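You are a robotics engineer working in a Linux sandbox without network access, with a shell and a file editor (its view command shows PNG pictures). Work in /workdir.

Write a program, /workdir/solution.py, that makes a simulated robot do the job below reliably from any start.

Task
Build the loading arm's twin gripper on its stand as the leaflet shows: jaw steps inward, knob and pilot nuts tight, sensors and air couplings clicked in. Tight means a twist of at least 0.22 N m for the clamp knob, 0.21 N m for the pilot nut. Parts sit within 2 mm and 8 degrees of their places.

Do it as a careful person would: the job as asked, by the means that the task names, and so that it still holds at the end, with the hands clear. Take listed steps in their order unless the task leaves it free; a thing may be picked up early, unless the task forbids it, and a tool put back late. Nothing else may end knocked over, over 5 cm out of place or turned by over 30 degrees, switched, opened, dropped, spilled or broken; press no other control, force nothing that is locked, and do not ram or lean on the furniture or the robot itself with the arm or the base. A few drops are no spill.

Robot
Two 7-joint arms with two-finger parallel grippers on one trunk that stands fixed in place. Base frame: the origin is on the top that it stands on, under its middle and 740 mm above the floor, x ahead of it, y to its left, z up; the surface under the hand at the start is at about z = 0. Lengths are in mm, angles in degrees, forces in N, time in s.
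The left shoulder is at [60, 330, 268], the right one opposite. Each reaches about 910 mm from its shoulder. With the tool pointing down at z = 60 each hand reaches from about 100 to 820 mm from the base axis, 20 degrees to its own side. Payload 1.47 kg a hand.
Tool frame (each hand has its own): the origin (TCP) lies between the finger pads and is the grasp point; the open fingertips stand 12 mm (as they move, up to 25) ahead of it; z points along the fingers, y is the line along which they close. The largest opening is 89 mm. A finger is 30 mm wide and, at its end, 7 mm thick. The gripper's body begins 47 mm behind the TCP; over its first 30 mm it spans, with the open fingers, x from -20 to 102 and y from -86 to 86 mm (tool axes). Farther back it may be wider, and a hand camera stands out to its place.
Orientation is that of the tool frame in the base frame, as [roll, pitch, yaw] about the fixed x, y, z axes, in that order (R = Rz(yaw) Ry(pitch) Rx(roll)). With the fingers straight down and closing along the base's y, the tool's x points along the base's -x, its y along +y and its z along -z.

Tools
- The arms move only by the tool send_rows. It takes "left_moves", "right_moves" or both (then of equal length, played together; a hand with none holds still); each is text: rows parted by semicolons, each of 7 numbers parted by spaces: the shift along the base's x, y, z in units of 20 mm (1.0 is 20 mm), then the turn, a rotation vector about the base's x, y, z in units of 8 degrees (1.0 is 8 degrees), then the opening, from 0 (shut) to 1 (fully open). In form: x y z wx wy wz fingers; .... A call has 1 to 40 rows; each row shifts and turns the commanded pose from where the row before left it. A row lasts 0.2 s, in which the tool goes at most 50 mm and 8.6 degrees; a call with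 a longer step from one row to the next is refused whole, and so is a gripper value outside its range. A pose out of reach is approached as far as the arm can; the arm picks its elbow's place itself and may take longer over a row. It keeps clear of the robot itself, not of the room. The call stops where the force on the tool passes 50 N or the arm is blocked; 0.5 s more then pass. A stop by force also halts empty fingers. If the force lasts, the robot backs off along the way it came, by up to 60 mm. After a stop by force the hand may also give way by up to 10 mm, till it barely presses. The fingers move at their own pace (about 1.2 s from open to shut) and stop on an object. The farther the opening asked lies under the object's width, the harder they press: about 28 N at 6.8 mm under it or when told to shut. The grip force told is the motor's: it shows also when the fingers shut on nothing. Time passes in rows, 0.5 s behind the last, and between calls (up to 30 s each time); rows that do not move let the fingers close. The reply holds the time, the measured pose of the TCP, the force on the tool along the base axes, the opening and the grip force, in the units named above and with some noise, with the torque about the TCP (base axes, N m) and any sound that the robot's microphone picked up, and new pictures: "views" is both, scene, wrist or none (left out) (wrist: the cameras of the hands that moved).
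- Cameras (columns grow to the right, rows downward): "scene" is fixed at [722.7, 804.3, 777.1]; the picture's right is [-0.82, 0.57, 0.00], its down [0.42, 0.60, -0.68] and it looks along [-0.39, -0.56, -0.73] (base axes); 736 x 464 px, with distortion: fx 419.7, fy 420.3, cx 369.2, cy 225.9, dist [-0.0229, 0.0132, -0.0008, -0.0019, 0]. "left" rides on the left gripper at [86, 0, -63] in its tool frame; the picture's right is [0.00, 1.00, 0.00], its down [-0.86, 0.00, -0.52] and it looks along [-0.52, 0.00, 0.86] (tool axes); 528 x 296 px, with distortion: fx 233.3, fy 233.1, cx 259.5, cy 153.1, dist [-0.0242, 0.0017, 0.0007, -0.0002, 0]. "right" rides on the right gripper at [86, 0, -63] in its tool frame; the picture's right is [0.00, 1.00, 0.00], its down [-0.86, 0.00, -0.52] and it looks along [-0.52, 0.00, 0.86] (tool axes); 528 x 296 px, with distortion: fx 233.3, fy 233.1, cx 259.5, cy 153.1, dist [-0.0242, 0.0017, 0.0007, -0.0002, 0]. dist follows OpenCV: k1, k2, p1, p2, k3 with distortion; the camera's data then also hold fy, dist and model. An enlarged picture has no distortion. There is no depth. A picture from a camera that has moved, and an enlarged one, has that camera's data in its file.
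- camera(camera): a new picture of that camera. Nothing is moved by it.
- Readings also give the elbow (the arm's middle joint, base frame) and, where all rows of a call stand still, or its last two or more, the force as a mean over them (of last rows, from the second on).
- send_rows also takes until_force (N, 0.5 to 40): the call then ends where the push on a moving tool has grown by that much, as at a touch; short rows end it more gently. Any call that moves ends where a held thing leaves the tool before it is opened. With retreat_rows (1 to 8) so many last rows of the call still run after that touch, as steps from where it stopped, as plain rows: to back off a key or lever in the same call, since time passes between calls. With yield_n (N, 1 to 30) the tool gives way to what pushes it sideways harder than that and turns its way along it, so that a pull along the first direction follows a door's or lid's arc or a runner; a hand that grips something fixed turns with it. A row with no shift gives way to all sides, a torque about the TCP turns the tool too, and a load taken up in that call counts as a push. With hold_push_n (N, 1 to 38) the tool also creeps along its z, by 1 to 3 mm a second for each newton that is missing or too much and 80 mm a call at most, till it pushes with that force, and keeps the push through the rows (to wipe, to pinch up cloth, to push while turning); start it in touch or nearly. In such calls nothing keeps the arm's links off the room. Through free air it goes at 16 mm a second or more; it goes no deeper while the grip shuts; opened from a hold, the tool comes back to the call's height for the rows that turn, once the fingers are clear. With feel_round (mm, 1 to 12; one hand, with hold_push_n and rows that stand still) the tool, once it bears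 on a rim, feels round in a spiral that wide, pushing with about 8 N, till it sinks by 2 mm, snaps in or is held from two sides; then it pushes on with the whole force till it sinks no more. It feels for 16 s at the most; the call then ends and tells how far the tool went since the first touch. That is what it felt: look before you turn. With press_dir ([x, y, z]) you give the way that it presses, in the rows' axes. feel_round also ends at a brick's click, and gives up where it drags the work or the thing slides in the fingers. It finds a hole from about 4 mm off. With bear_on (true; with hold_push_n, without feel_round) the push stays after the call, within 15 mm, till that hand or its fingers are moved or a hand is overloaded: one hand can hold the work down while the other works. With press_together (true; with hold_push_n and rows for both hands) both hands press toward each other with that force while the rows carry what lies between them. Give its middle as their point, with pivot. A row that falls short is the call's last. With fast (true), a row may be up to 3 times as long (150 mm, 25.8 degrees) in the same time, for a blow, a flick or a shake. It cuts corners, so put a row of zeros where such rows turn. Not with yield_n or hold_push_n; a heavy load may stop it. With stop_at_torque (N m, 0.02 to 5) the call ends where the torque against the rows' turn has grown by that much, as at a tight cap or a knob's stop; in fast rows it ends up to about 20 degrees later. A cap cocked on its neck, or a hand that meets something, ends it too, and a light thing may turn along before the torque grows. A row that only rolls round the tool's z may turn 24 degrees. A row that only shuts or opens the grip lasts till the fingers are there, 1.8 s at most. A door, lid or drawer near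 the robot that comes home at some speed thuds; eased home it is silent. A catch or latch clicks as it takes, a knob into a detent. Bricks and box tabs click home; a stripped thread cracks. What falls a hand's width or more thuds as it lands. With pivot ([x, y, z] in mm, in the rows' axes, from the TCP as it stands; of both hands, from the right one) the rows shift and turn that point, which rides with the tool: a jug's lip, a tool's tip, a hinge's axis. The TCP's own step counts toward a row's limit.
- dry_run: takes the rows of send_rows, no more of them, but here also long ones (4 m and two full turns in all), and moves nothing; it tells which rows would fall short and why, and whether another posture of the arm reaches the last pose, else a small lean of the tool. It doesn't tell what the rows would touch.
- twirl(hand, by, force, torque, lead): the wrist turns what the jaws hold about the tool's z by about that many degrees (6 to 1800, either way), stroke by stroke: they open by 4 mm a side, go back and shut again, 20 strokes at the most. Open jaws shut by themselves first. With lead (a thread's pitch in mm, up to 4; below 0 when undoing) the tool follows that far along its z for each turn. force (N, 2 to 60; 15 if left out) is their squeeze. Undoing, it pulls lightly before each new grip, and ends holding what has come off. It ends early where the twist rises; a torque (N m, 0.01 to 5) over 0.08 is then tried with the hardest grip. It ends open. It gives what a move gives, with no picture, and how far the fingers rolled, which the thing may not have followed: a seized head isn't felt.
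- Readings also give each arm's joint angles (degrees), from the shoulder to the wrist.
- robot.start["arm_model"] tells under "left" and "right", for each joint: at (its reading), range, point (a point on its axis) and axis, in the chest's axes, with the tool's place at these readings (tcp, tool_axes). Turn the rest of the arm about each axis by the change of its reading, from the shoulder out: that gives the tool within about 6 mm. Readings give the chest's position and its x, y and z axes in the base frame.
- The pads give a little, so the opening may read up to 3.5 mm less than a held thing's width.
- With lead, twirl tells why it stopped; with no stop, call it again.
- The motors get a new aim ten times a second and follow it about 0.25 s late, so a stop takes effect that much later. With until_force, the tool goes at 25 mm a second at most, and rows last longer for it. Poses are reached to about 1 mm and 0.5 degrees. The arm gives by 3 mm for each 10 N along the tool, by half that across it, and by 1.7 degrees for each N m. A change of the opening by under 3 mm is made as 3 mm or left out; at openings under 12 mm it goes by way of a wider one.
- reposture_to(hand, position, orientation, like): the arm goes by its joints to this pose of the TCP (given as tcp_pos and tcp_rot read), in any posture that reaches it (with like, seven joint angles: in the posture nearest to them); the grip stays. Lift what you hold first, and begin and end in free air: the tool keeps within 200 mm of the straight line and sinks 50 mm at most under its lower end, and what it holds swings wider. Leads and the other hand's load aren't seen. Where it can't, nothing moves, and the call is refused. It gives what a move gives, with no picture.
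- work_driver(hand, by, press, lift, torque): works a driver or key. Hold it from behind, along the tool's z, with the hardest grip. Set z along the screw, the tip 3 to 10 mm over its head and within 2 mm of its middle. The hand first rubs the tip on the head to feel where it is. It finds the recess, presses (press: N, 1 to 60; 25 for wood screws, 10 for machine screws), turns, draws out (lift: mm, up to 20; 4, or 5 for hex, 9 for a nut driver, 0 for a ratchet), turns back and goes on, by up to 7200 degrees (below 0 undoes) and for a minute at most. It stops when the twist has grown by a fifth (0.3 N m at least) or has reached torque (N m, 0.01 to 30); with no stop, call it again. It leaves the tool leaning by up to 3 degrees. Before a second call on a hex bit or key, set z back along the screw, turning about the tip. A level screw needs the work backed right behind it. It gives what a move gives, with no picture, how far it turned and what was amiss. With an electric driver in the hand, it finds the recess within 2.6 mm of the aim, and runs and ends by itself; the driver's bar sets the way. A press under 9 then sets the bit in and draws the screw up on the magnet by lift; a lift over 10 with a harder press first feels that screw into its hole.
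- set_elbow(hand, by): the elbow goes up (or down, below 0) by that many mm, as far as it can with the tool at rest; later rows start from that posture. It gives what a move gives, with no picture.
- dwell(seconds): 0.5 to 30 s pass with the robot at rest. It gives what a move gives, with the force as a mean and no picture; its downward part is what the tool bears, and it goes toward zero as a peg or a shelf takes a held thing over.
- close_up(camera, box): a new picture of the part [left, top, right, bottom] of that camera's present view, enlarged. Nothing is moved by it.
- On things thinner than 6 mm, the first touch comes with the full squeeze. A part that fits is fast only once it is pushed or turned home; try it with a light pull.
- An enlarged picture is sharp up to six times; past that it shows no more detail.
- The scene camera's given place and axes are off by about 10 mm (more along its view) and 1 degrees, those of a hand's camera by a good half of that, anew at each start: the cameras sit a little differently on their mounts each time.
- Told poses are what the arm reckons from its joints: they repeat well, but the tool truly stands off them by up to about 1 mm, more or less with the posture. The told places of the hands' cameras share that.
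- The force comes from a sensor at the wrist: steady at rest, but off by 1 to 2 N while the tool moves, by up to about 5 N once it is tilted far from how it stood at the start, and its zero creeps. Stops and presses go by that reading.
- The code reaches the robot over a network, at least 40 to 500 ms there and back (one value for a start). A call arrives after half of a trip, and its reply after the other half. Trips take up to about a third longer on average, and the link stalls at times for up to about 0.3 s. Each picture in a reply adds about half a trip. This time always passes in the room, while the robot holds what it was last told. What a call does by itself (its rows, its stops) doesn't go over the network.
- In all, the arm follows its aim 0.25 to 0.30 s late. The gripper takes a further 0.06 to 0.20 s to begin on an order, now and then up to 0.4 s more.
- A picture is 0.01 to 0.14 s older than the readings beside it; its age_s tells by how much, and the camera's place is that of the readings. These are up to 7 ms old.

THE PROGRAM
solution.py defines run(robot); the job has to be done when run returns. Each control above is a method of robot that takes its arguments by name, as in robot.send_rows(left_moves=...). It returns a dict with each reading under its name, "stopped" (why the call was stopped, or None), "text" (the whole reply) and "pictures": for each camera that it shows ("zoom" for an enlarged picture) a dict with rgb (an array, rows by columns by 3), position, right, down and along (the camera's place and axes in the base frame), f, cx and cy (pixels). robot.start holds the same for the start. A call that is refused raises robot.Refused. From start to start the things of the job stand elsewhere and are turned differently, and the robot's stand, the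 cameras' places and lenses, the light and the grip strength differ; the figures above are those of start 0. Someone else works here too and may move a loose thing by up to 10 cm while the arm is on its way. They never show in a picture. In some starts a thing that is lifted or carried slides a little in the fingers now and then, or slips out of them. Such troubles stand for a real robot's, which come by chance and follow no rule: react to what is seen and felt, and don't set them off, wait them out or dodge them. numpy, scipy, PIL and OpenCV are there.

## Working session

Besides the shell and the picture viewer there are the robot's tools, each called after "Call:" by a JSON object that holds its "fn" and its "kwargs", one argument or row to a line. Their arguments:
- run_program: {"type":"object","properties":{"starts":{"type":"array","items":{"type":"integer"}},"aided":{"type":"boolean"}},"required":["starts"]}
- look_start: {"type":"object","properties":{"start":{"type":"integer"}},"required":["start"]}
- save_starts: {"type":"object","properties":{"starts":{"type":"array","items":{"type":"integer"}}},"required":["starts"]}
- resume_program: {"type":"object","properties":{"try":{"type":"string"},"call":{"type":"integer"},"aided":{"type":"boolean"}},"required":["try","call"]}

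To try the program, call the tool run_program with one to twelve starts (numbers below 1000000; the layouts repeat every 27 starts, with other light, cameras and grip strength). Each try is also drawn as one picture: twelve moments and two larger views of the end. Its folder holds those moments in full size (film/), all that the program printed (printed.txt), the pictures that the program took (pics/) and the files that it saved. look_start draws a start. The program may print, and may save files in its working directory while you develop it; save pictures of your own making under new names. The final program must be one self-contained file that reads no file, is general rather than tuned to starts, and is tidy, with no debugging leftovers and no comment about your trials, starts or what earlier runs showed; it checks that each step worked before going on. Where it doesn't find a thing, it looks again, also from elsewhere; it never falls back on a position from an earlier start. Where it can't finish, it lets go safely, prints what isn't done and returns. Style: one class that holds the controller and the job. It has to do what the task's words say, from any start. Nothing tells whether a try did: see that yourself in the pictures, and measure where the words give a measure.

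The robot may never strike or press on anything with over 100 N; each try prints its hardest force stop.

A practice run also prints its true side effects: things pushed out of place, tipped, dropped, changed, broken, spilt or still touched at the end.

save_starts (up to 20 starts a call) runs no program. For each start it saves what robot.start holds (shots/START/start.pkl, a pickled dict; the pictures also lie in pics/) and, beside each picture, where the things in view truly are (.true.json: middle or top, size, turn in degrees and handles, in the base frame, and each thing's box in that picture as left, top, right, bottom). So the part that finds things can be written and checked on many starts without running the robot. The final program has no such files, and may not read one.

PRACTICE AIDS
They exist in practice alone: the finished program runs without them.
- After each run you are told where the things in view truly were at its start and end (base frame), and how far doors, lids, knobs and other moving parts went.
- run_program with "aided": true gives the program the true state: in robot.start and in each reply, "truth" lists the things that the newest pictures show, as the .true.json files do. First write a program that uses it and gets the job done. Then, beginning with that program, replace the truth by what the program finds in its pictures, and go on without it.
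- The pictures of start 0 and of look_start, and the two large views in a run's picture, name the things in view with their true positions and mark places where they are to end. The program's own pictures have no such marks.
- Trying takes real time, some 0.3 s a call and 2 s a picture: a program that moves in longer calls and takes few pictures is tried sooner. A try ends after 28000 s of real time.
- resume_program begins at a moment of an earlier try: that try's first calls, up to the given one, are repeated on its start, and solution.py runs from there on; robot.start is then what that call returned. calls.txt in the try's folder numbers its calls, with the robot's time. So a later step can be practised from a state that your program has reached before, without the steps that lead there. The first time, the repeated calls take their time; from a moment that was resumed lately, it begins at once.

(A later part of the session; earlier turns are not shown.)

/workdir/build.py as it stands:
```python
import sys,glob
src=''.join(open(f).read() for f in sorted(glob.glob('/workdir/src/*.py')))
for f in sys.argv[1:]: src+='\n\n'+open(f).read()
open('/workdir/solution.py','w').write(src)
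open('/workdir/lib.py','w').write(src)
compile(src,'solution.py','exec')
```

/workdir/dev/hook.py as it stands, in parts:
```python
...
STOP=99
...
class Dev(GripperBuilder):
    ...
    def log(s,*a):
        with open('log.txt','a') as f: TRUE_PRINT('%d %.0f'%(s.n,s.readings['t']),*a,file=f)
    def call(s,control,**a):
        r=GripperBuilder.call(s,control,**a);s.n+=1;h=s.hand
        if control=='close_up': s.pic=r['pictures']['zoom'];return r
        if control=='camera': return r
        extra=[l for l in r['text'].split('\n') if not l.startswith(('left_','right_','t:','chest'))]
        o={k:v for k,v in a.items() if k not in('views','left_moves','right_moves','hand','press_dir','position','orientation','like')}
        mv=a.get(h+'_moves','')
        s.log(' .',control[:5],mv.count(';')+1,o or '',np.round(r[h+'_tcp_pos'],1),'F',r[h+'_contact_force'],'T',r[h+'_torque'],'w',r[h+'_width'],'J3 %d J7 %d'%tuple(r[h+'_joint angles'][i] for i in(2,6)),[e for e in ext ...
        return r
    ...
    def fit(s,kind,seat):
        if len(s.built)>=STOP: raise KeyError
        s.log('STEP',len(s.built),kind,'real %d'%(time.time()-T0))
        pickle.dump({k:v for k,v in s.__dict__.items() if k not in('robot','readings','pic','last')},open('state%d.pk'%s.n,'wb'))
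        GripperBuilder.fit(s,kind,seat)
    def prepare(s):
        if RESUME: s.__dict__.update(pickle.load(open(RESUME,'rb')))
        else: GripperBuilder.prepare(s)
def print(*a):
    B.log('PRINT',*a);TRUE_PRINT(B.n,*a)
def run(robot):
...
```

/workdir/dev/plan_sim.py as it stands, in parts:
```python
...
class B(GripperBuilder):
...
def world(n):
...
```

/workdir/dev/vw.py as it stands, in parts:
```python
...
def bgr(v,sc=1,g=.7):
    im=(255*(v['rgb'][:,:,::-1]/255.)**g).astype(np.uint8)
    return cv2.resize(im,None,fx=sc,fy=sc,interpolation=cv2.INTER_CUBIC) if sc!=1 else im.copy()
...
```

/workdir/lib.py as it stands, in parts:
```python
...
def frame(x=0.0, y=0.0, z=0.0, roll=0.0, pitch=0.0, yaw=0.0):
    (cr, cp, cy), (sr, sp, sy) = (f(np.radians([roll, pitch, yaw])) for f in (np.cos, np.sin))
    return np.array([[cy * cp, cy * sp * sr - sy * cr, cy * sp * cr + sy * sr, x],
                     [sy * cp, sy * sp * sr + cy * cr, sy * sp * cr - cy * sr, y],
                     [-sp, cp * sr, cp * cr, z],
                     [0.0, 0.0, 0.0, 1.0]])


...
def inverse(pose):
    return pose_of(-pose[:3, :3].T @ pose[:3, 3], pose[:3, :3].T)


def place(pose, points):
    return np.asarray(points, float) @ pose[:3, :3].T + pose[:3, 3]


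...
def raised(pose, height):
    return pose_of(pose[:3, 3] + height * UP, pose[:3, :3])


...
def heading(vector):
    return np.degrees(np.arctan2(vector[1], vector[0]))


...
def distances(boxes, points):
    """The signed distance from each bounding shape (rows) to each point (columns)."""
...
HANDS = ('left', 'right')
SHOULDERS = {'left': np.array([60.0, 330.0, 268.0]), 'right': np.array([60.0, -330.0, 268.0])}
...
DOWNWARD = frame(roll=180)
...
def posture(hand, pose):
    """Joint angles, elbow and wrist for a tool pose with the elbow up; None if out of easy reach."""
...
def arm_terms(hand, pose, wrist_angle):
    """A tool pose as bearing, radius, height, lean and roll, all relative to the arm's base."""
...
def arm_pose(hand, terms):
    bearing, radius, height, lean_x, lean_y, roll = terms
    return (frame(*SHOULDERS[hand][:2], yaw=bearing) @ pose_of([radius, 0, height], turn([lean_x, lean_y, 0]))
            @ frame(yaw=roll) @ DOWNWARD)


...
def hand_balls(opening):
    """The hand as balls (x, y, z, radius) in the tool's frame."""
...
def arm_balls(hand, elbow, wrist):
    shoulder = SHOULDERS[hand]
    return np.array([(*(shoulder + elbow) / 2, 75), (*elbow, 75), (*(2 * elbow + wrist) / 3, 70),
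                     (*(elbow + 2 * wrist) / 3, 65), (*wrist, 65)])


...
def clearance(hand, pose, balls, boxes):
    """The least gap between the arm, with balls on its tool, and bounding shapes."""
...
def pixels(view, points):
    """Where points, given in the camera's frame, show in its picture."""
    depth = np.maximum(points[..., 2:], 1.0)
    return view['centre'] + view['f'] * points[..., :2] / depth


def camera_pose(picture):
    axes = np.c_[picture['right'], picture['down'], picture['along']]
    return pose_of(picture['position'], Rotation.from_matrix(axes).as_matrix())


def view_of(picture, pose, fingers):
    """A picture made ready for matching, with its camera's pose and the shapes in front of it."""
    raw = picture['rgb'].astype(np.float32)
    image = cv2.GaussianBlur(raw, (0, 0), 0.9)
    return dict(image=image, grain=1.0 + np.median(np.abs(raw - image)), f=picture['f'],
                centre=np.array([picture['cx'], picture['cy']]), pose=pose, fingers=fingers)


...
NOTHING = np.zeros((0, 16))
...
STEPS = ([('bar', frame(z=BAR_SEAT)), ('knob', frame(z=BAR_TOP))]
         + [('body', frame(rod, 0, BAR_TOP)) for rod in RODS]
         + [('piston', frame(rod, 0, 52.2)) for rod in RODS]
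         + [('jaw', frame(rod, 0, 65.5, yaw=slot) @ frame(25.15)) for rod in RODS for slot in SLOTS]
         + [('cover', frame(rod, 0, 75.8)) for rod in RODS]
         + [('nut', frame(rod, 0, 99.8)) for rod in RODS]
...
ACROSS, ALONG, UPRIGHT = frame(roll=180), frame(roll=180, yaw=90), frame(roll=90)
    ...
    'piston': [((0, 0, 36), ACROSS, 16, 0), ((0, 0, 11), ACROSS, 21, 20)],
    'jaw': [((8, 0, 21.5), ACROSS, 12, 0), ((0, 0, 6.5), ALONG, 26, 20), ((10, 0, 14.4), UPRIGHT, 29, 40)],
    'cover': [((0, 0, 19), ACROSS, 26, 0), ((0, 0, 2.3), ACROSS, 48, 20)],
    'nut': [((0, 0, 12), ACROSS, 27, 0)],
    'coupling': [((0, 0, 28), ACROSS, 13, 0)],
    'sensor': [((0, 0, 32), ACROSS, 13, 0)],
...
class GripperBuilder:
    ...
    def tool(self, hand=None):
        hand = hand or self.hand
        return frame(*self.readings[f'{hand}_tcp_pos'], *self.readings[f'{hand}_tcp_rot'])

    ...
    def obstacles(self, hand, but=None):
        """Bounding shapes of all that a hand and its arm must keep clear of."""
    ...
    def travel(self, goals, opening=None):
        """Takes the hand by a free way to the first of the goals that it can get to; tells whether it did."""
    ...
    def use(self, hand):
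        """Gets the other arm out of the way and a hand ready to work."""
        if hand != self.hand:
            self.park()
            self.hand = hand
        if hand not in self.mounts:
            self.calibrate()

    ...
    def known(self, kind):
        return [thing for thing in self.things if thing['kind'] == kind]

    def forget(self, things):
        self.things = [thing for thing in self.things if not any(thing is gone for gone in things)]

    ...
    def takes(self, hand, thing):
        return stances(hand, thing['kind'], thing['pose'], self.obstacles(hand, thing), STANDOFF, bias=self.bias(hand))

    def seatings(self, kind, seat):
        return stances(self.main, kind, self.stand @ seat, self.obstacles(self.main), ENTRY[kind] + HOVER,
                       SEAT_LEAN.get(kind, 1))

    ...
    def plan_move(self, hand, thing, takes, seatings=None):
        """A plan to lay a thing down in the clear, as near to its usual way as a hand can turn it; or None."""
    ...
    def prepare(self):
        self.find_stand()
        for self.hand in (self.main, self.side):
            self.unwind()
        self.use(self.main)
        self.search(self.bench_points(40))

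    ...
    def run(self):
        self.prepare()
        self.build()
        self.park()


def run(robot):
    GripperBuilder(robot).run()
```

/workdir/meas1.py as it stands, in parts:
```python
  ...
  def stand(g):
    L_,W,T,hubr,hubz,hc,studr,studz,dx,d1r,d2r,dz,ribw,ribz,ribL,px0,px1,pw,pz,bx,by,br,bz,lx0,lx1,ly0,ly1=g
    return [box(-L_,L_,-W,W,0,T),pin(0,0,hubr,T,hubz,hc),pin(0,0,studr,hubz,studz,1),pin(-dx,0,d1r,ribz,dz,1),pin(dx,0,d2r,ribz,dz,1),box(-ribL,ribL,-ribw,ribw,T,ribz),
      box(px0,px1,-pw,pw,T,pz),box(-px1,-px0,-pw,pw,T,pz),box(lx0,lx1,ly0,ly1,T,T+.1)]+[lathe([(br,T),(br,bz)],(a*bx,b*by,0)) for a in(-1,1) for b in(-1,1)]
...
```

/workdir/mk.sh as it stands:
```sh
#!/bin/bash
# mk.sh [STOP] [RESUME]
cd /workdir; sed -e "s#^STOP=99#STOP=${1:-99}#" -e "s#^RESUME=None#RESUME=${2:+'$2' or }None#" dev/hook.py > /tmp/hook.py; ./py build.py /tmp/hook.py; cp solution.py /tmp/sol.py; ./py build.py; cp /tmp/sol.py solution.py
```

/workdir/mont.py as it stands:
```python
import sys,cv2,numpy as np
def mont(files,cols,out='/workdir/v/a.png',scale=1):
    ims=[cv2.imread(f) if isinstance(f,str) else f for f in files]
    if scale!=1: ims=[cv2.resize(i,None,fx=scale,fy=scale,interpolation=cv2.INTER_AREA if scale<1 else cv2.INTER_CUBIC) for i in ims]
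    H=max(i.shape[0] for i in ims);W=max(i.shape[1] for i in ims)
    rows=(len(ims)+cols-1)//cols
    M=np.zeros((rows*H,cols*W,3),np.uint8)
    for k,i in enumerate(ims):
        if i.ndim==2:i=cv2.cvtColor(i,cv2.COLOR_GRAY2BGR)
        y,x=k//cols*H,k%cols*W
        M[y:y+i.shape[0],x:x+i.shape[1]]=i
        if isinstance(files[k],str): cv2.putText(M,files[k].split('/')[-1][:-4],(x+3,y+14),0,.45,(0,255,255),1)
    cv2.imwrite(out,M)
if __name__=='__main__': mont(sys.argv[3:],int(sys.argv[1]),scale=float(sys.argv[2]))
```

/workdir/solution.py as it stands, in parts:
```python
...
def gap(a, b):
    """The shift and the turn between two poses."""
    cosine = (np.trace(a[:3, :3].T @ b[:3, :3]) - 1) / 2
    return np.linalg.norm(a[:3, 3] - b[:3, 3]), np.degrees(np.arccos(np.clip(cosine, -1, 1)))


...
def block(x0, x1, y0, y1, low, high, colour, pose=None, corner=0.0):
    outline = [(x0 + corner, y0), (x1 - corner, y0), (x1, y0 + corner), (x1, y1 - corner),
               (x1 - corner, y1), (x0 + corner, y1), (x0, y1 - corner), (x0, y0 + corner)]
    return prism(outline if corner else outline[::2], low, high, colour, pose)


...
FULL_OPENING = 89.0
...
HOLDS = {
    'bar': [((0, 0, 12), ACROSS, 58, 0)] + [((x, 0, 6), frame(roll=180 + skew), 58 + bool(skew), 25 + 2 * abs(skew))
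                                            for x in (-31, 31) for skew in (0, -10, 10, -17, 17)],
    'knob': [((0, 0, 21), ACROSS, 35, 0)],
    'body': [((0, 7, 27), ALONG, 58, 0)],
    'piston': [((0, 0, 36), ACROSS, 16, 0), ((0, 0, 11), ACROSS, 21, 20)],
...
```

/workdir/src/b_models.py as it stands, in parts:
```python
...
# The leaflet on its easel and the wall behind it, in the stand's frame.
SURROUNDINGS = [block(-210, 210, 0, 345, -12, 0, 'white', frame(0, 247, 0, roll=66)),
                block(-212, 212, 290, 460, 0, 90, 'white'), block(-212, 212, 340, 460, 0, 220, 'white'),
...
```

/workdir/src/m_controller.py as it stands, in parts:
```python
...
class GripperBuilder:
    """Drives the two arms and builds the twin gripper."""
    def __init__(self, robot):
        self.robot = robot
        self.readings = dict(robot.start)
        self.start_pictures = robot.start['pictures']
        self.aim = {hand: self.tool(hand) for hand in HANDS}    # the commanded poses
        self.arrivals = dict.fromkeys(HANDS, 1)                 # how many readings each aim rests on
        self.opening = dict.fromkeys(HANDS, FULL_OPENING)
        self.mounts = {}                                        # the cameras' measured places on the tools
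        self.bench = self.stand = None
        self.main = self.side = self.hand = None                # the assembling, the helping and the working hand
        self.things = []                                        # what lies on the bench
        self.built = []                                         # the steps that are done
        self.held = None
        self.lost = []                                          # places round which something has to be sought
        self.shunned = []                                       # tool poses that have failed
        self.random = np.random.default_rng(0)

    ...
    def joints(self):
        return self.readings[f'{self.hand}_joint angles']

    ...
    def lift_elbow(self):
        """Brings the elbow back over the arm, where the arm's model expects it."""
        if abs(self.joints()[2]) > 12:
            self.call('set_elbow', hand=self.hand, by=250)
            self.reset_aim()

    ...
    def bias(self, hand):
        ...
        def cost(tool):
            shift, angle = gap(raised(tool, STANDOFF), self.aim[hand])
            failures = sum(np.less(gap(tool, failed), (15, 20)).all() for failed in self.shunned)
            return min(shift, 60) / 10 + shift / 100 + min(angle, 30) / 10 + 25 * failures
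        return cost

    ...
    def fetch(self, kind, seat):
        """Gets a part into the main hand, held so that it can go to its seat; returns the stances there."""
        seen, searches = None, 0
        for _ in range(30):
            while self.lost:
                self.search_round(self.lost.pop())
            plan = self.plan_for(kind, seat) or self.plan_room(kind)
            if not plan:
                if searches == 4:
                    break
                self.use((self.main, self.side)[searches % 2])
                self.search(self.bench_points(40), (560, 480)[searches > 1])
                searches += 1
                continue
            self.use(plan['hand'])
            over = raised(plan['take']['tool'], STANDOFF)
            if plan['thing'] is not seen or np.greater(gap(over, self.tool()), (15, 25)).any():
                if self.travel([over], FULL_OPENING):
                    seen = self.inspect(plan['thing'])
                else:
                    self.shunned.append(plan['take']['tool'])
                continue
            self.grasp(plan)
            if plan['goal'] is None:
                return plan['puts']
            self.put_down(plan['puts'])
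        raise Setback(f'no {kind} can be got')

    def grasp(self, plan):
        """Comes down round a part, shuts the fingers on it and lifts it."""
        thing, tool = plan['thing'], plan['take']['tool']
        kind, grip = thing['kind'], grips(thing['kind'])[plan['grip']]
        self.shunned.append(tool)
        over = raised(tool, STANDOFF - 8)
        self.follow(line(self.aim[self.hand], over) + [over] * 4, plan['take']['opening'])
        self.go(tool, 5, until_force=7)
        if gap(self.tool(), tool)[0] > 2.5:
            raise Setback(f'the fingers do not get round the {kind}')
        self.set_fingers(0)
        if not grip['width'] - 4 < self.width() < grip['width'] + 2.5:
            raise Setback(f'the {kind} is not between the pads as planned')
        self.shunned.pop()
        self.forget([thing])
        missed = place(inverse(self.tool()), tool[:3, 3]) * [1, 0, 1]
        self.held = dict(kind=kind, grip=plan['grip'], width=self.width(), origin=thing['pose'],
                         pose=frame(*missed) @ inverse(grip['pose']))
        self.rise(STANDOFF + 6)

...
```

```bash
cd /workdir; cut -c1-260 runs/008_start0/log.txt | awk '/STEP 0/{p=1} p||!/ \. /' | cut -c1-230; cat /tmp/b.txt | cut -c1-200 | head -20
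```

```text
20 41 CAL left [-5.   0.1 -2.6] [367.3 198.3  -0.2] -135.1
53 104 SEARCH left 415 {'rack': 1, 'rest': 1, 'bar': 1, 'knob': 1, 'body': 2, 'piston': 2, 'jaw': 6, 'cover': 2, 'nut': 2, 'coupling': 2, 'sensor': 2}
53 104     bar[  1 110  13] y178 t0 e0.72 c0.00; rack[299  95   0] y0 t0 e0.66 c0.00; rest[  0 141   0] y-179 t0 e0.59 c0.00; body[-147 -111    0] y159 t0 e0.52 c0.92; body[ -38 -112    0] y166 t0 e0.61 c0.99; jaw[  49 -129    0] 
53 104 STEP 0 bar real 223
54 138  . send_ 8  [451.9 126.4 102.2] F [0.0, 0.0, -0.1] T [-0.03, -0.02, 0.0] w 88.8 J3 2 J7 70 ["left joints allow a turn about the tool's z of: [250.0, -100.0]"]
55 138 INSPECT bar[  1 110  13] y178 t0 e0.72 c0.00 -> bar[  0 110  12] y177 t0 e0.76 c0.00
55 138 GRASP left bar direct cost 15 lean 0 open 68 [451.2 126.5  39.1]
56 141  . send_ 5  [450.5 126.1  93.6] F [-0.1, 0.3, 0.1] T [-0.07, -0.03, 0.01] w 68.0 J3 2 J7 70 ["left joints allow a turn about the tool's z of: [250.0, -100.0]"]
57 144  . send_ 11 {'until_force': 7} [450.6 126.   39.8] F [-0.2, 0.4, -0.2] T [-0.08, -0.04, 0.01] w 68.0 J3 2 J7 71 ["left joints allow a turn about the tool's z of: [290.0, -110.0]"]
58 146  . send_ 1  [450.6 125.9  40.1] F [0.0, 0.2, 0.2] T [-0.03, -0.05, 0.03] w 58.0 J3 2 J7 71 ["left joints allow a turn about the tool's z of: [290.0, -110.0]"]
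59 149  . send_ 6  [450.5 125.7 107.3] F [-0.2, 0.5, -6.5] T [-0.03, -0.08, 0.0] w 58.0 J3 2 J7 70 ["left joints allow a turn about the tool's z of: [240.0, -100.0]"]
60 155  . send_ 25  [360.7 191.5 105.6] F [0.6, 0.0, -6.1] T [-0.04, 0.08, 0.02] w 58.0 J3 -8 J7 -107 ["left joints allow a turn about the tool's z of: [70.0, -330.0]"]
61 155 HELD (array([-0.29,  0.01, -0.1 , -0.  ,  0.11,  0.  ]), 0.5094791015597864)
61 155 STAND [0. 0. 0.] 0.0
61 155 SEAT [361.3 192.3  55.9] lean 0
62 157  . send_ 2  [360.6 192.   89.4] F [0.0, 0.3, -6.0] T [-0.1, 0.02, 0.02] w 58.0 J3 -8 J7 -107 ["left joints allow a turn about the tool's z of: [70.0, -330.0]"]
63 162  . send_ 15 {'until_force': 12} [361.1 192.2  56.2] F [-0.1, 0.3, -5.8] T [-0.06, -0.04, 0.01] w 58.0 J3 -9 J7 -109 ["left joints allow a turn about the tool's z of: [70.0, -290.0]", "stopped in row 15 (left hand): the forc
64 163  . send_ 1  [361.3 192.1  56.4] F [-0.1, 0.3, -0.4] T [-0.06, -0.03, 0.01] w 68.0 J3 -9 J7 -109 ["left joints allow a turn about the tool's z of: [70.0, -290.0]"]
65 165  . send_ 5  [360.8 192.2 115.8] F [-0.2, 0.4, -0.3] T [-0.06, -0.02, 0.01] w 68.0 J3 -8 J7 -107 ["left joints allow a turn about the tool's z of: [110.0, -330.0]"]
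66 165 STAND [ 0.29  0.67 -0.22] 0.02
66 165 CHECK bar ((0.647836160057754, 0.2941778063787795), 0.718147615513292)
66 165 STEP 1 knob real 324
67 170  . send_ 16  [415.6 146.2 280. ] F [-0.3, -0.2, -0.2] T [0.04, -0.07, 0.03] w 88.8 J3 11 J7 -6 ["left joints allow a turn about the tool's z of: [220.0, -220.0]"]
70 176  . send_ 12  [492.8 182.2 224.5] F [-0.4, 0.4, 0.0] T [-0.09, -0.08, 0.0] w 88.8 J3 24 J7 72 ["left joints allow a turn about the tool's z of: [240.0, -100.0]"]
71 177  . set_e 1 {'by': 250} [492.7 182.3 224.6] F [-0.5, 0.4, 0.0] T [-0.08, -0.08, 0.0] w 88.8 J3 24 J7 72 ['left hand out of reach, approached as far as the arm can: row 1']
73 177 SEARCH left 76 {'rack': 1, 'rest': 1, 'knob': 1, 'body': 2, 'piston': 2, 'jaw': 6, 'cover': 2, 'nut': 2, 'coupling': 2, 'sensor': 2}
74 195  . send_ 19  [ 108.8 -202.2  100.2] F [-0.2, 0.4, -0.2] T [-0.07, -0.03, 0.01] w 88.8 J3 49 J7 46 ['left hand out of reach, approached as far as the arm can: row 18 (row 18: the arm would meet the other arm; short by 9.0 mm
75 197  . set_e 1 {'by': 250} [ 109.2 -201.9  100. ] F [-0.2, 0.3, 0.0] T [-0.05, -0.04, -0.01] w 88.8 J3 31 J7 38 ['left hand out of reach, approached as far as the arm can: row 1']
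75 197 NOWAY [ 100. -204.   98.]
76 199  . send_ 5  [ 109.1 -201.8   99.9] F [-0.2, 0.3, 0.1] T [-0.05, -0.03, -0.01] w 88.8 J3 31 J7 39 ['left hand out of reach, approached as far as the arm can: row 1 (row 1: the arm would meet the other arm; short by 2.0 mm an
77 200  . set_e 1 {'by': 250} [ 109.1 -201.8   99.9] F [-0.3, 0.3, 0.0] T [-0.05, -0.04, -0.01] w 88.8 J3 31 J7 39 ['left hand out of reach, approached as far as the arm can: row 1']
77 200 NOWAY [ 100. -204.   98.]
78 206  . send_ 20  [ 100.7 -204.8   99. ] F [-0.2, 0.2, -0.1] T [-0.04, -0.02, -0.01] w 88.8 J3 44 J7 -46 ["left joints allow a turn about the tool's z of: [10.0, 0.0]"]
79 207  . set_e 1 {'by': 250} [ 100.4 -204.6   99.1] F [-0.1, -0.1, 0.0] T [0.01, -0.02, 0.0] w 88.8 J3 34 J7 -51 ['left hand out of reach, approached as far as the arm can: row 1']
80 207 INSPECT knob[473  97   0] y135 t0 e0.62 c0.95 -> knob[472  96   0] y135 t0 e0.41 c0.99
80 207 GRASP left knob direct cost 1 lean 0 open 45 [ 101.2 -202.9   36.3]
81 211  . send_ 5  [ 101.  -202.5   90.1] F [-0.1, 0.3, -0.1] T [-0.05, -0.04, 0.01] w 44.8 J3 34 J7 -51 ["left joints allow a turn about the tool's z of: [30.0, 0.0]"]
82 214  . send_ 11 {'until_force': 7} [ 101.  -203.1   36.2] F [-0.1, 0.0, 0.3] T [-0.01, -0.03, 0.01] w 44.8 J3 31 J7 -47 ["left joints allow a turn about the tool's z of: [10.0, 0.0]"]
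83 216  . send_ 1  [ 101.  -202.9   36.3] F [-0.8, -0.2, 1.0] T [-0.05, -0.07, 0.0] w 35.2 J3 31 J7 -47 ["left joints allow a turn about the tool's z of: [10.0, 0.0]"]
84 218  . send_ 6  [ 101.1 -203.4  104.8] F [-0.4, 0.6, -0.8] T [-0.09, -0.08, 0.01] w 35.2 J3 35 J7 -51 ["left joints allow a turn about the tool's z of: [150.0, 0.0]"]
85 223  . send_ 20  [366.6 198.  113.5] F [-0.5, 0.1, -0.7] T [-0.03, -0.08, 0.01] w 35.2 J3 8 J7 -9 ["left joints allow a turn about the tool's z of: [210.0, -220.0]"]
86 223 HELD (array([-0.43, -0.  , -0.22,  0.  , -0.03, -0.  ]), 0.41795527248566744)
86 223 STAND [-0.32  0.19  0.76] 0.15
86 223 SEAT [367.4 198.2  76.7] lean 0
87 226  . send_ 2  [367.6 198.2  99.1] F [-0.4, 0.3, -0.8] T [-0.05, -0.07, 0.01] w 35.2 J3 8 J7 -9 ["left joints allow a turn about the tool's z of: [170.0, -230.0]"]
88 228  . send_ 8 {'until_force': 5} [367.8 198.4  90.6] F [-0.7, 0.6, 0.1] T [-0.05, -0.02, 0.0] w 35.2 J3 8 J7 -9 ["left joints allow a turn about the tool's z of: [170.0, -230.0]", "stopped in row 8 (left hand): the force on th
89 294  . twirl 1 {'by': 1800, 'force': 20, 'torque': 0.3, 'lead': 2.6} [367.8 198.   87.6] F [-0.2, 0.3, 0.2] T [-0.05, -0.05, 0.0] w 53.2 J3 -7 J7 -154 ['fingers rolled: 1050.0', 'strokes: 7']
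90 358  . twirl 1 {'by': 1800, 'force': 20, 'torque': 0.3, 'lead': 2.6} [367.4 198.6  84.3] F [-0.3, 0.5, 0.2] T [-0.08, -0.06, 0.01] w 52.0 J3 -7 J7 -156 ['fingers rolled: 900.0', 'strokes: 6']
91 405  . twirl 1 {'by': 1800, 'force': 20, 'torque': 0.3, 'lead': 2.6} [367.8 198.   82.8] F [-0.4, 0.6, 0.2] T [-0.1, -0.09, 0.01] w 52.0 J3 10 J7 0 ['fingers rolled: 363.0', 'strokes: 5', 'stopped: the twist at the wrist rose t
92 406  . send_ 1  [367.8 198.   82.8] F [-0.3, 0.7, 0.2] T [-0.1, -0.06, 0.01] w 52.0 J3 10 J7 0 ["left joints allow a turn about the tool's z of: [180.0, -180.0]"]
93 408  . send_ 5  [367.9 198.5 131.5] F [-0.2, 0.4, 0.1] T [-0.06, -0.05, 0.0] w 52.0 J3 9 J7 0 ["left joints allow a turn about the tool's z of: [220.0, -210.0]"]
94 408 STAND [-0.09  0.19  0.85] 0.12
94 408 CHECK knob ((0.7545165945857919, 0.3855570537789246), 0.49742451543703825)
94 408 STEP 2 body real 733
95 412  . send_ 6  [398.9 380.9 100.4] F [-0.4, 0.0, 0.3] T [-0.01, -0.08, 0.01] w 88.8 J3 -6 J7 -13 ["left joints allow a turn about the tool's z of: [170.0, -200.0]"]
96 412 INSPECT body[-147 -112    0] y158 t0 e0.54 c0.64 -> body[-146 -112    0] y158 t0 e0.45 c0.56
96 412 GRASP left body direct cost 0 lean 0 open 68 [398.7 380.1  39.2]
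97 421  . send_ 5  [398.4 379.5  93.7] F [0.0, 0.2, 0.1] T [-0.03, -0.03, 0.0] w 68.0 J3 -6 J7 -13 ["left joints allow a turn about the tool's z of: [170.0, -190.0]"]
98 424  . send_ 11 {'until_force': 7} [398.7 379.5  40.4] F [-0.4, 0.3, 0.1] T [-0.05, -0.08, 0.01] w 68.0 J3 -6 J7 -15 ["left joints allow a turn about the tool's z of: [160.0, -190.0]"]
99 427  . send_ 1  [398.5 379.4  40.3] F [-0.4, 0.2, 0.3] T [-0.06, -0.05, -0.01] w 58.0 J3 -6 J7 -14 ["left joints allow a turn about the tool's z of: [160.0, -190.0]"]
100 429  . send_ 6  [398.6 379.6 108.5] F [-0.4, 0.1, -2.4] T [-0.03, -0.1, 0.0] w 58.0 J3 -6 J7 -13 ["left joints allow a turn about the tool's z of: [170.0, -200.0]"]
101 433  . send_ 16  [432.9 252.6 175.2] F [-0.5, 0.4, -1.8] T [-0.07, -0.1, 0.0] w 58.0 J3 -3 J7 -32 ["left joints allow a turn about the tool's z of: [150.0, -210.0]"]
102 433 HELD (array([-0.53, -0.05, -0.35,  0.  ,  0.03, -0.08]), 0.5003801420400277)
102 433 STAND [ 0.26 -0.21  0.54] 0.11
102 433 SEAT [433.1 252.6  80.3] lean 0
103 436  . send_ 2  [432.9 252.9 160.3] F [-0.5, 0.3, -1.8] T [-0.05, -0.1, 0.01] w 58.0 J3 -3 J7 -33 ["left joints allow a turn about the tool's z of: [150.0, -210.0]"]
104 444  . send_ 34 {'until_force': 12} [432.5 253.   80.2] F [-0.4, 0.3, -1.8] T [-0.05, -0.09, 0.0] w 58.0 J3 -3 J7 -33 ["left joints allow a turn about the tool's z of: [140.0, -210.0]", "stopped in row 34 (left hand): the forc
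105 446  . send_ 1  [433.  252.9  80.2] F [-0.4, 0.2, 0.1] T [-0.02, -0.08, 0.0] w 67.6 J3 -3 J7 -33 ["left joints allow a turn about the tool's z of: [140.0, -210.0]"]
106 448  . send_ 8  [432.9 252.6 185.9] F [-0.4, 0.4, 0.0] T [-0.05, -0.07, 0.0] w 67.6 J3 -2 J7 -33 ["left joints allow a turn about the tool's z of: [150.0, -260.0]"]
107 448 STAND [-0.1  -0.24  0.47] 0.15
107 448 CHECK body ((0.753641703736483, 0.16511363471396884), 0.5531113960090527)
ba:17 kn:0 bo:0 bo:0 pi:14 pi:13 ja:14 ja:31 ja:41 ja*:86L30 ja:10 ja*:40L19 ja:12 ! ! ! ! ! ! ! ! ! ! ! ! ! ! ! ! ! ! ! ! ! ! ! ! ! ! ! ! ! ! Setback: no jaw can be got.
! ! ! ! ! ! ! ! ! ! ! Timeout (0:03:20)!
Thread 0x00007fd274d60780 (most recent call first):
  File "/workdir/lib.py", line 147 in distances
  File "/workdir/lib.py", line 490 in clearance
  File "/workdir/lib.py", line 1031 in stance
  File "/workdir/lib.py", line 1052 in ranked
  File "/workdir/lib.py", line 1067 in cheapest
  File "/workdir/lib.py", line 1432 in plan_move
  File "/workdir/lib.py", line 1453 in plan_for
  File "/workdir/lib.py", line 1476 in fetch
  File "/workdir/lib.py", line 1633 in fit
  File "/workdir/lib.py", line 1657 in build
  File "/workdir/lib.py", line 1666 in run
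  File "<string>", line 7 in <module>
```

```bash
cd /workdir && grep -h "twirl" runs/008_start[01]/log.txt | sed 's/.*F \[/[/' | cut -c1-400; grep -h "stopped in" runs/008_start0/log.txt | head -2 | sed 's/.*stopped in/stopped in/'; grep -h "out of reach" runs/008_start0/log.txt | sed 's/.*out of reach/out of reach/' | sort -u; grep -v " \. " runs/008_start1/log.txt | cut -c1-150; cat > t.py <<'E'
from plan_sim import *
for n in (3,5):
    b=world(n);print(n,b.main,b.stand[:2,3])
    for t in b.known('jaw'): print(t['pose'][:2,3].round(),place(inverse(b.stand),t['pose'][:3,3]).round(),round(heading(t['pose'][:,0])),[round(np.hypot(*(t['pose'][:3,3]-SHOULDERS[h])[:2])) for h in HANDS])
E
./py t.py; ./py -c "
from mont import mont
mont(['shots/3/pics/000_scene.png','shots/5/pics/000_scene.png'],2)"
```

```text
[-0.2, 0.3, 0.2] T [-0.05, -0.05, 0.0] w 53.2 J3 -7 J7 -154 ['fingers rolled: 1050.0', 'strokes: 7']
[-0.3, 0.5, 0.2] T [-0.08, -0.06, 0.01] w 52.0 J3 -7 J7 -156 ['fingers rolled: 900.0', 'strokes: 6']
[-0.4, 0.6, 0.2] T [-0.1, -0.09, 0.01] w 52.0 J3 10 J7 0 ['fingers rolled: 363.0', 'strokes: 5', 'stopped: the twist at the wrist rose to the torque asked for']
[-0.1, -0.1, -0.1] T [0.03, 0.0, -0.02] w 53.3 J3 21 J7 146 ['fingers rolled: 1060.0', 'strokes: 7']
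[-0.4, 0.2, 0.1] T [-0.02, -0.06, -0.01] w 52.0 J3 28 J7 155 ['fingers rolled: 910.0', 'strokes: 6']
[-0.5, -0.4, -0.3] T [0.07, -0.08, -0.02] w 52.0 J3 8 J7 -8 ['fingers rolled: 362.0', 'strokes: 5', 'stopped: the twist at the wrist rose to the torque asked for']
stopped in row 15 (left hand): the force on the tool changed by as much as was asked; the commanded pose now lies on the row's line, as far along as the tool got"]
stopped in row 8 (left hand): the force on the tool changed by as much as was asked; the commanded pose now lies on the row's line, as far along as the tool got"]
out of reach, approached as far as the arm can: row 1 (row 1: the arm would meet the other arm; short by 2.0 mm and 6.0 degrees)', "left joints allow a turn about the tool's z of: [10.0, 0.0]"]
out of reach, approached as far as the arm can: row 1']
out of reach, approached as far as the arm can: row 18 (row 18: the arm would meet the other arm; short by 9.0 mm and 2.0 degrees)', "left joints allow a turn about the tool's z of: [10.0, 0.0]"]
22 42 CAL right [-1.2  1.9 13.7] [ 367.8 -198.     0.3] -44.98
55 110 SEARCH right 451 {'rack': 1, 'bar': 1, 'knob': 1, 'body': 2, 'piston': 2, 'jaw': 6, 'cover': 2, 'nut': 2, 'coupling': 2, 'sensor': 2}
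55 110     bar[  0 141  13] y0 t0 e0.79 c0.00; rack[301  96   0] y0 t0 e0.73 c0.00; sensor[-19  60   8] y-73 t93 e0.64 c0.73; jaw[315 -39   0] y-91 t0
55 110 STEP 0 bar real 228
57 146 INSPECT bar[  0 141  13] y0 t0 e0.79 c0.00 -> bar[  0 140  13] y0 t0 e0.81 c0.00
57 146 GRASP right bar direct cost 13 lean 0 open 68 [ 473.  -105.    40.2]
63 158 HELD (array([-0.21, -0.02,  0.05,  0.  ,  0.04, -0.  ]), 0.8066500416745097)
63 158 STAND [0. 0. 0.] 0.0
63 158 SEAT [ 373.9 -204.2   55.9] lean 0
68 168 STAND [-0.12  0.37 -0.25] 0.04
68 168 CHECK bar ((0.6605368882924465, 0.23349802781525741), 0.7899795181031498)
68 168 STEP 1 knob real 315
75 178 SEARCH right 80 {'rack': 1, 'rest': 1, 'knob': 1, 'body': 2, 'piston': 2, 'jaw': 6, 'cover': 2, 'nut': 2, 'coupling': 2, 'sensor': 2}
78 192 INSPECT knob[325 143   0] y44 t0 e0.64 c0.97 -> knob[324 141   0] y44 t0 e0.45 c0.99
78 192 GRASP right knob direct cost 2 lean 0 open 45 [ 696.3 -327.4   36.3]
85 208 HELD (array([-0.56, -0.04, -0.35, -0.  , -0.03, -0.  ]), 0.45419191527768177)
85 208 STAND [-0.01 -0.19  0.39] 0.02
85 208 SEAT [ 367.3 -198.5   76.2] lean 0
93 397 STAND [-0.01 -0.32  0.56] 0.02
93 397 CHECK knob ((1.0610382187727463, 0.49047195775369157), 0.4992263126256505)
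93 397 STEP 2 body real 735
96 402 INSPECT body[-240  102    0] y150 t0 e0.44 c0.75 -> body[-240  102    0] y39 t0 e0.41 c0.72
96 402 GRASP right body direct cost 1 lean 0 open 68 [263.4  40.8  39.2]
103 420 HELD (array([-0.2 , -0.06, -0.77, -0.  ,  0.41,  0.84]), 0.6069559086263592)
103 420 STAND [0.04 0.17 0.2 ] 0.01
103 420 SEAT [ 301.4 -136.2   79.4] lean 0
108 434 STAND [0.26 0.44 0.24] 0.01
108 434 CHECK body ((0.23216682748210182, 0.4094284721239445), 0.6472671818804491)
3 right [ 368.01 -268.99]
[ 626. -226.] [152. 213.   0.] -71 [793, 575]
[ 757. -359.] [339. 211.   0.] 25 [980, 698]
[ 538. -374.] [194.  46.   0.] -177 [851, 480]
[ 423. -209.] [-4. 81.  0.] 83 [650, 383]
[ 355. -533.] [ 177. -196.    0.] -25 [912, 358]
[ 837. -184.] [272. 392.   0.] -179 [932, 791]
5 left [368.01 268.99]
[171.  -1.] [330.  52.   0.] -49 [349, 347]
[218. 301.] [  83. -129.    0.] 153 [161, 650]
[289.  53.] [209.  97.   0.] -48 [359, 446]
[455. 233.] [-36.  87.   0.] -140 [407, 688]
[196. 345.] [  68. -175.    0.] -18 [137, 689]
[ 37. -73.] [476.   8.   0.] 165 [404, 258]
```

View /workdir/v/a.png

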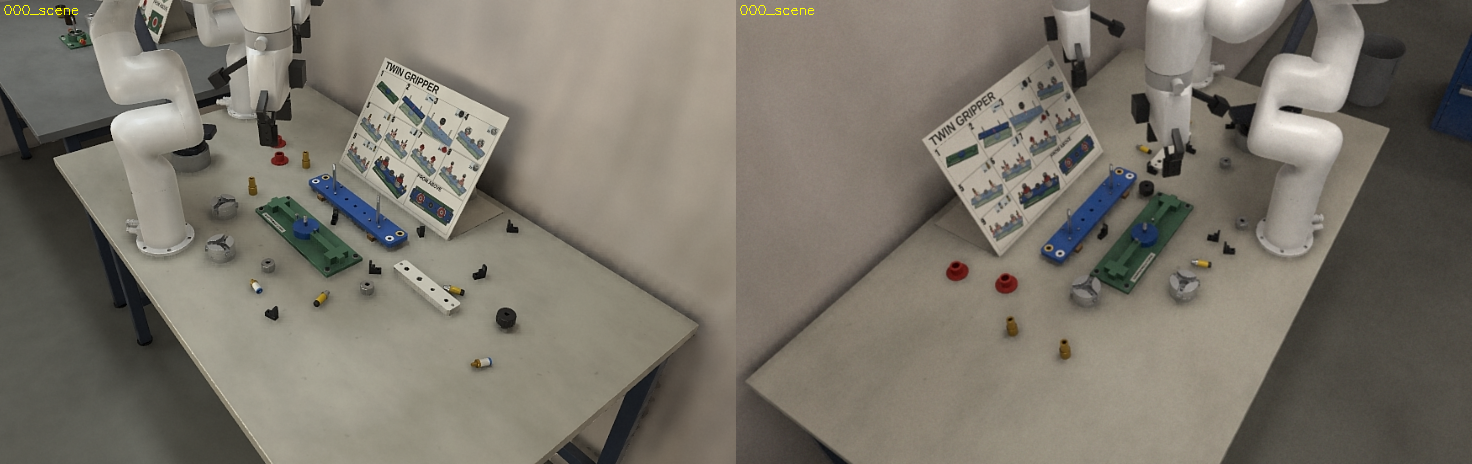

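```bash
cd /workdir && python3 - <<'E'
s=open('src/f_plan.py').read()
s=s.replace("""    'jaw': [((8, 0, 21.5), ACROSS, 12, 0), ((0, 0, 6.5), ALONG, 26, 20), ((10, 0, 14.4), UPRIGHT, 29, 40)],
""","""    'jaw': [((8, 0, 21.5), ACROSS, 12, 0), ((0, 0, 6.5), ALONG, 26, 20), ((10, 0, 14.4), UPRIGHT, 29, 40)]
    + [((0, 0, 6.5), frame(roll=180, yaw=side * skew), width, 45)
       for skew, width in ((22, 21), (45, 27), (68, 29)) for side in (-1, 1)],
""")
open('src/f_plan.py','w').write(s)
E
./py build.py; cat > t.py <<'E'
from plan_sim import *
import lib
b=world(5);b.prepare();b.built=STEPS[:6];b.forget(b.known('bar')+b.known('knob')+b.known('body')+b.known('piston'))
b.travel([arm_pose('left',[-20,400,200,0,0,0])])
for i in (1,4):
    t=b.known('jaw')[i]
    for h in HANDS:
        t0=time.time();tk=b.takes(h,t);p=b.plan_move(h,t,tk,b.seatings(*STEPS[6]));print(i,h,time.time()-t0,p and (p['cost'],arm_terms(h,p['take']['tool'],0).round(),posture(h,raised(p['take']['tool'],62))[0].round()))
        if p and h=='left':
            g=raised(p['take']['tool'],62);print(b.travel([g],89))
            X=b.obstacles(h);print([clearance(h,g,hand_balls(w),X) for w in (22,89)])
E
./py t.py
```

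```text
1 left 3.20896053314209 (np.float64(78.04181709754415), array([-10., 161.,  30., -29.,   9.,  73.]), array([-18., -36.,   0., 173.,  23.,  67.,  32.]))
True
[np.float64(34.50729169711876), np.float64(47.59882122836699)]
1 right 5.867994546890259 (np.float64(43.074751214445556), array([ 76., 651.,  36.,  19.,  -5.,  77.]), array([ 70.,  41.,   0.,  81.,  24.,  57., -96.]))
4 left 1.818305492401123 (np.float64(32.46115717673133), array([  4., 149.,  36.,   8.,  19., -22.]), array([  3., -40.,   0., 172.,  -5.,  68., -12.]))
True
[np.float64(42.14100484202458), np.float64(53.88202465744675)]
4 right 4.245373249053955 (np.float64(33.562000637785616), array([ 78., 687.,  37.,  10.,  -1., -96.]), array([75., 52.,  0., 61., 11., 67., 88.]))
```

```bash
cd /workdir && cat > t.py <<'E'
from plan_sim import *
import lib
b=world(5);b.prepare();b.built=STEPS[:6];b.forget(b.known('bar')+b.known('knob')+b.known('body')+b.known('piston'))
b.travel([arm_pose('left',[-20,400,200,0,0,0])])
t=b.known('jaw')[4];h='right'
p=b.plan_move(h,t,b.takes(h,t),b.seatings(*STEPS[6]));g=raised(p['take']['tool'],62)
b.use(h);print(arm_terms('left',b.tool('left'),0).round(),arm_terms(h,b.tool(),0).round())
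X=b.obstacles(h);print([clearance(h,g,hand_balls(w),X) for w in (22,89)])
print(b.travel([g],89))
E
./py t.py
```

```text
[ 90. 380. 740.  -0. -70.  -0.] [ 45. 380. 740.   0. -70.  -0.]
[np.float64(21.58047588243653), np.float64(21.58047588243653)]
True
```

```bash
cd /workdir && cat > t.py <<'E'
from plan_sim import *
import lib
orig=lib.route
def rt(hand,start,wa,goal,balls,boxes,margin=14.):
    r=orig(hand,start,wa,goal,balls,boxes,margin)
    if r is None:
        print(b.log,hand,arm_terms(hand,start,wa).round(),arm_terms(hand,goal,0).round(),posture(hand,goal)[0].round())
        for p in (start,goal):
            d=distances(boxes,place(p,balls[:,:3]))-balls[:,3];i,j=np.unravel_index(d.argmin(),d.shape);print(clearance(hand,p,balls,boxes),d.min(),i,len(boxes),balls[j])
        raise SystemExit
    return r
lib.route=rt
b=world(int(sys.argv[1]))
b.run();print(b.log)
E
(timeout 400 ./py t.py 5 > /tmp/a.txt 2>&1 & timeout 400 ./py t.py 3 > /tmp/b.txt 2>&1; wait); cat /tmp/a.txt /tmp/b.txt | cut -c1-600
```

```text
['ba:17', 'kn:0', 'bo:0', 'bo:0', 'pi:14', 'pi:13', 'ja:14', 'ja:31', 'ja:41', 'ja*:86L30', 'ja:10', 'ja*:40L19', 'ja:12'] left [-19. 272. 145.   0.  -0.  94.] [-92. 406.  96. -29.   7.  77.] [ 79.  10.   0. 130.  32.  59.  43.]
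18.950067201967563 18.950067201967563 34 113 [-14.   -12.    23.96   1.  ]
-10.239894225401308 -10.239894225401308 1 113 [-14.   -50.5   11.01   1.  ]
Traceback (most recent call last):
  File "/workdir/t.py", line 14, in <module>
    b.run();print(b.log)
    ~~~~~^^
  File "/workdir/lib.py", line 1668, in run
    self.build()
    ~~~~~~~~~~^^
  File "/workdir/lib.py", line 1659, in build
    self.fit(kind, seat)
    ~~~~~~~~^^^^^^^^^^^^
  File "/workdir/lib.py", line 1635, in fit
    put = self.line_up(seat, self.fetch(kind, seat))
                             ~~~~~~~~~~^^^^^^^^^^^^
  File "/workdir/lib.py", line 1483, in fetch
    self.search(self.bench_points(40), (560, 480)[searches > 1])
    ~~~~~~~~~~~^^^^^^^^^^^^^^^^^^^^^^^^^^^^^^^^^^^^^^^^^^^^^^^^^
  File "/workdir/dev/plan_sim.py", line 16, in search
    if len(p)>300 and s.built: raise SystemError
                               ^^^^^^^^^^^^^^^^^
SystemError
```

```bash
cd /workdir && cat > t.py <<'E'
from plan_sim import *
b=world(3);b.prepare();b.built=STEPS[:11]
t=b.known('jaw')[5];h='right';X=b.obstacles(h,t)
p=place(t['pose'],[0,0,8])
for lean in (30,40,50,60,66):
    row=[]
    for yaw in range(-30,61,10):
        R=frame(*p,yaw=yaw)@frame(pitch=-lean)@DOWNWARD@frame(11,0,4-25)
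        c=min(clearance(h,raised(R,z),hand_balls(36),X) for z in (0,62))
        q=posture(h,R);w=''
        if q:
            L=arm_balls(h,*q[1:]);B=hand_balls(36);d=distances(X,place(R,B[:,:3]))-B[:,3];i,j=np.unravel_index(d.argmin(),d.shape)
            w='%d/%d(%d,%s)'%((distances(X,L[:,:3])-L[:,3]).min(),d.min(),i,B[j,2].astype(int))
        row.append('%d:%.0f %s'%(yaw,c,w))
    print(lean,' | '.join(row))
E
./py t.py
```

```text
30 -30:-82 -10/-81(17,-175) | -20:-70 7/-70(17,-175) | -10:-57 19/-56(17,-175) | 0:-57 26/-56(15,-175) | 10:-42 30/-42(15,-175) | 20:-30 32/-29(17,-140) | 30:-18 35/-17(15,-140) | 40:-13 38/-12(16,-53) | 50:-8 42/-7(16,-53) | 60:-inf 
40 -30:-77 -3/-77(17,-175) | -20:-71 17/-71(17,-140) | -10:-59 34/-59(15,-175) | 0:-inf  | 10:-inf  | 20:-inf  | 30:-24 34/-24(15,-140) | 40:-14 44/-13(16,-53) | 50:-7 52/-6(16,-53) | 60:2 61/1(16,-53)
50 -30:-83 -5/-82(17,-140) | -20:-67 18/-67(17,-110) | -10:-55 38/-55(15,-175) | 0:-inf  | 10:-inf  | 20:-inf  | 30:-22 32/-22(15,-140) | 40:-15 49/-14(16,-53) | 50:-6 61/-5(16,-53) | 60:5 73/4(16,-53)
60 -30:-80 -14/-79(17,-110) | -20:-61 10/-60(17,-110) | -10:-inf  | 0:-inf  | 10:-inf  | 20:-inf  | 30:-inf  | 40:-15 61/-15(16,-53) | 50:-5 72/-5(16,-53) | 60:7 86/6(16,-53)
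66 -30:-78 -22/-78(17,-110) | -20:-inf  | -10:-inf  | 0:-inf  | 10:-inf  | 20:-inf  | 30:-inf  | 40:-inf  | 50:-5 79/-4(16,-53) | 60:8 84/8(16,-53)
```

```bash
cd /workdir && cat > t.py <<'E'
from plan_sim import *
from mont import mont
ims=[]
for n in (3,7,14,0,9,17):
    b=world(n);p=b.robot.start['pictures']['scene'];v=view_of(p,camera_pose(p),NOTHING);v['rgb']=p['rgb']
    c=pixels(v,place(inverse(v['pose']),place(b.stand,[200 if b.main=='right' else -200,350,90]))).astype(int)
    ims.append(cv2.resize(bgr(v)[max(c[1]-80,0):c[1]+80,max(c[0]-80,0):c[0]+80],(400,400),interpolation=cv2.INTER_CUBIC))
mont(ims,3)
E
./py t.py
```

```text
(no output)
```

View /workdir/v/a.png

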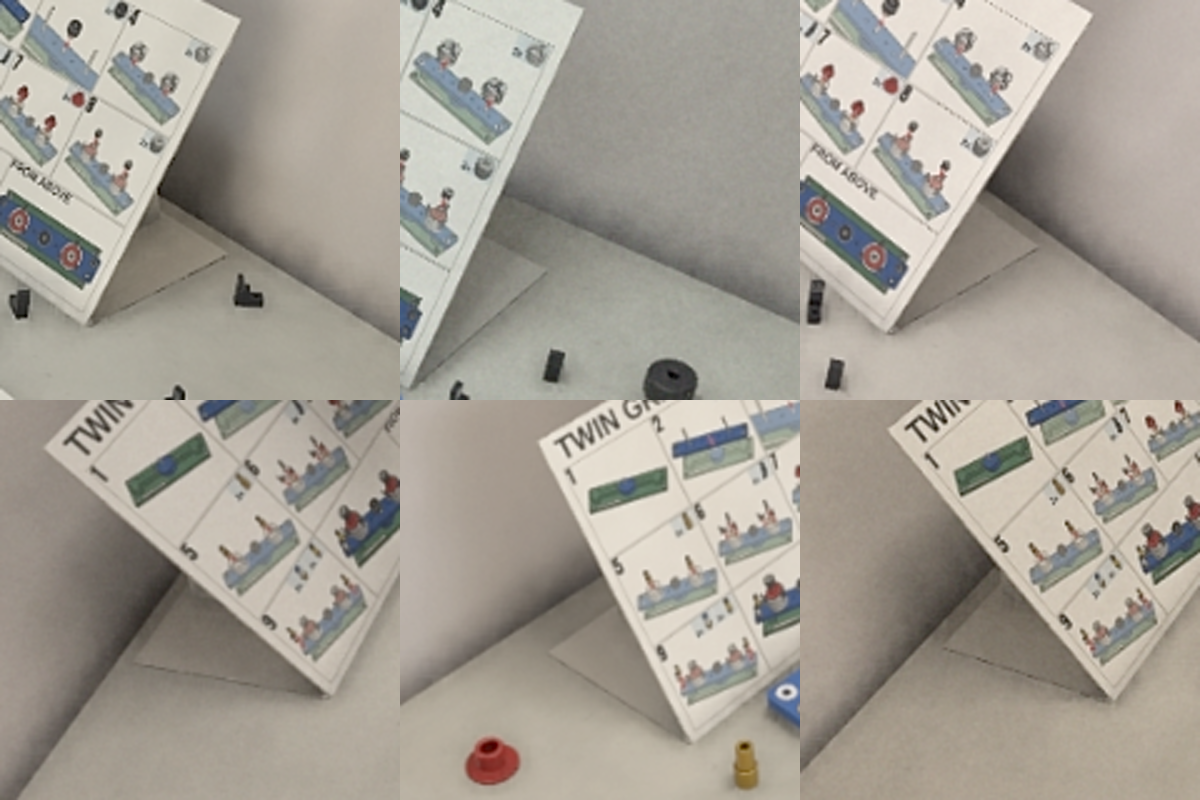

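```bash
cd /workdir && python3 - <<'E'
s=open('src/b_models.py').read()
old=s[s.index("SURROUNDINGS = "):]
new='''SURROUNDINGS = [block(-208, 208, 0, 345, -8, 0, 'white', frame(0, 247, 0, roll=66)),
                block(-208, 208, 247, 435, 0, 3, 'white'), block(-110, 110, 290, 460, 0, 90, 'white'),
                block(-110, 110, 340, 460, 0, 220, 'white'), block(-1500, 1500, 452, 700, -50, 1500, 'white')]


'''
s=s.replace(old,new)
open('src/b_models.py','w').write(s)
s=open('src/m_controller.py').read()
s=s.replace('''            failures = sum(np.less(gap(tool, failed), (15, 20)).all() for failed in self.shunned)
            return min(shift, 60) / 10 + shift / 100 + min(angle, 30) / 10 + 25 * failures
''','''            likeness = [gap(tool, failed) for who, failed in self.shunned if who == hand]
            return (min(shift, 60) / 10 + shift / 100 + min(angle, 30) / 10
                    + sum(8 + 25 * np.exp(-(turned / 40) ** 2) for away, turned in likeness if away < 40))
''')
s=s.replace("self.shunned.append(plan['take']['tool'])","self.shunned.append((self.hand, plan['take']['tool']))").replace("self.shunned.append(tool)","self.shunned.append((self.hand, tool))")
s=s.replace("# tool poses that have failed","# hands and tool poses that have failed")
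s=s.replace("if self.travel([over], FULL_OPENING):\n                    seen","if self.travel([over], FULL_OPENING) or self.travel([over], plan['take']['opening']):\n                    seen")
s=s.replace("if not grip['width'] - 4 < self.width() < grip['width'] + 2.5:","""narrowest = grip['width'] if plan['goal'] is None else min(hold[2] for hold in HOLDS[kind])
        if not narrowest - 4 < self.width() < grip['width'] + 2.5:""")
s=s.replace("        if abs(self.joints()[2]) > 12:","        if abs(self.joints()[2]) > 25:")
open('src/m_controller.py','w').write(s)
s=open('dev/hook.py').read()
s=s.replace("""        if len(s.built)>=STOP: raise KeyError
        s.log('STEP',len(s.built),kind,'real %d'%(time.time()-T0))
""","""        s.log('STEP',len(s.built),kind,'real %d'%(time.time()-T0))
""").replace("""        GripperBuilder.fit(s,kind,seat)
""","""        if len(s.built)>=STOP: raise KeyError
        GripperBuilder.fit(s,kind,seat)
""").replace("""        else: GripperBuilder.prepare(s)
""","""        else: GripperBuilder.prepare(s)
        if SUB: STEPS[:]=[STEPS[i] for i in SUB[s.main]]
""").replace("STOP=99\n","STOP=99\nSUB=None\n")
s=s.replace("if not l.startswith(('left_','right_','t:','chest'))]","if not l.startswith(('left_','right_','t:','chest')) and 'joints allow' not in l]\n        extra=[l.replace('the force on the tool changed by as much as was asked; the commanded pose now lies on the row\\'s line, as far along as the tool got','force').replace('hand out of reach, approached as far as the arm can','OOR') for l in extra]")
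s=s.replace(",'T',r[h+'_torque'],",",")
open('dev/hook.py','w').write(s)
E
./mk.sh; sed -i "s/^SUB=None/SUB={'left':[0,16,18,17,19],'right':[0,2,4,6,7,8,12,14]}/" solution.py
(timeout 1500 ./py dev/plan_sim.py 3 5 7 9 11 12 13 14 > /tmp/a.txt 2>&1 &)
```

```text
(no output)
```

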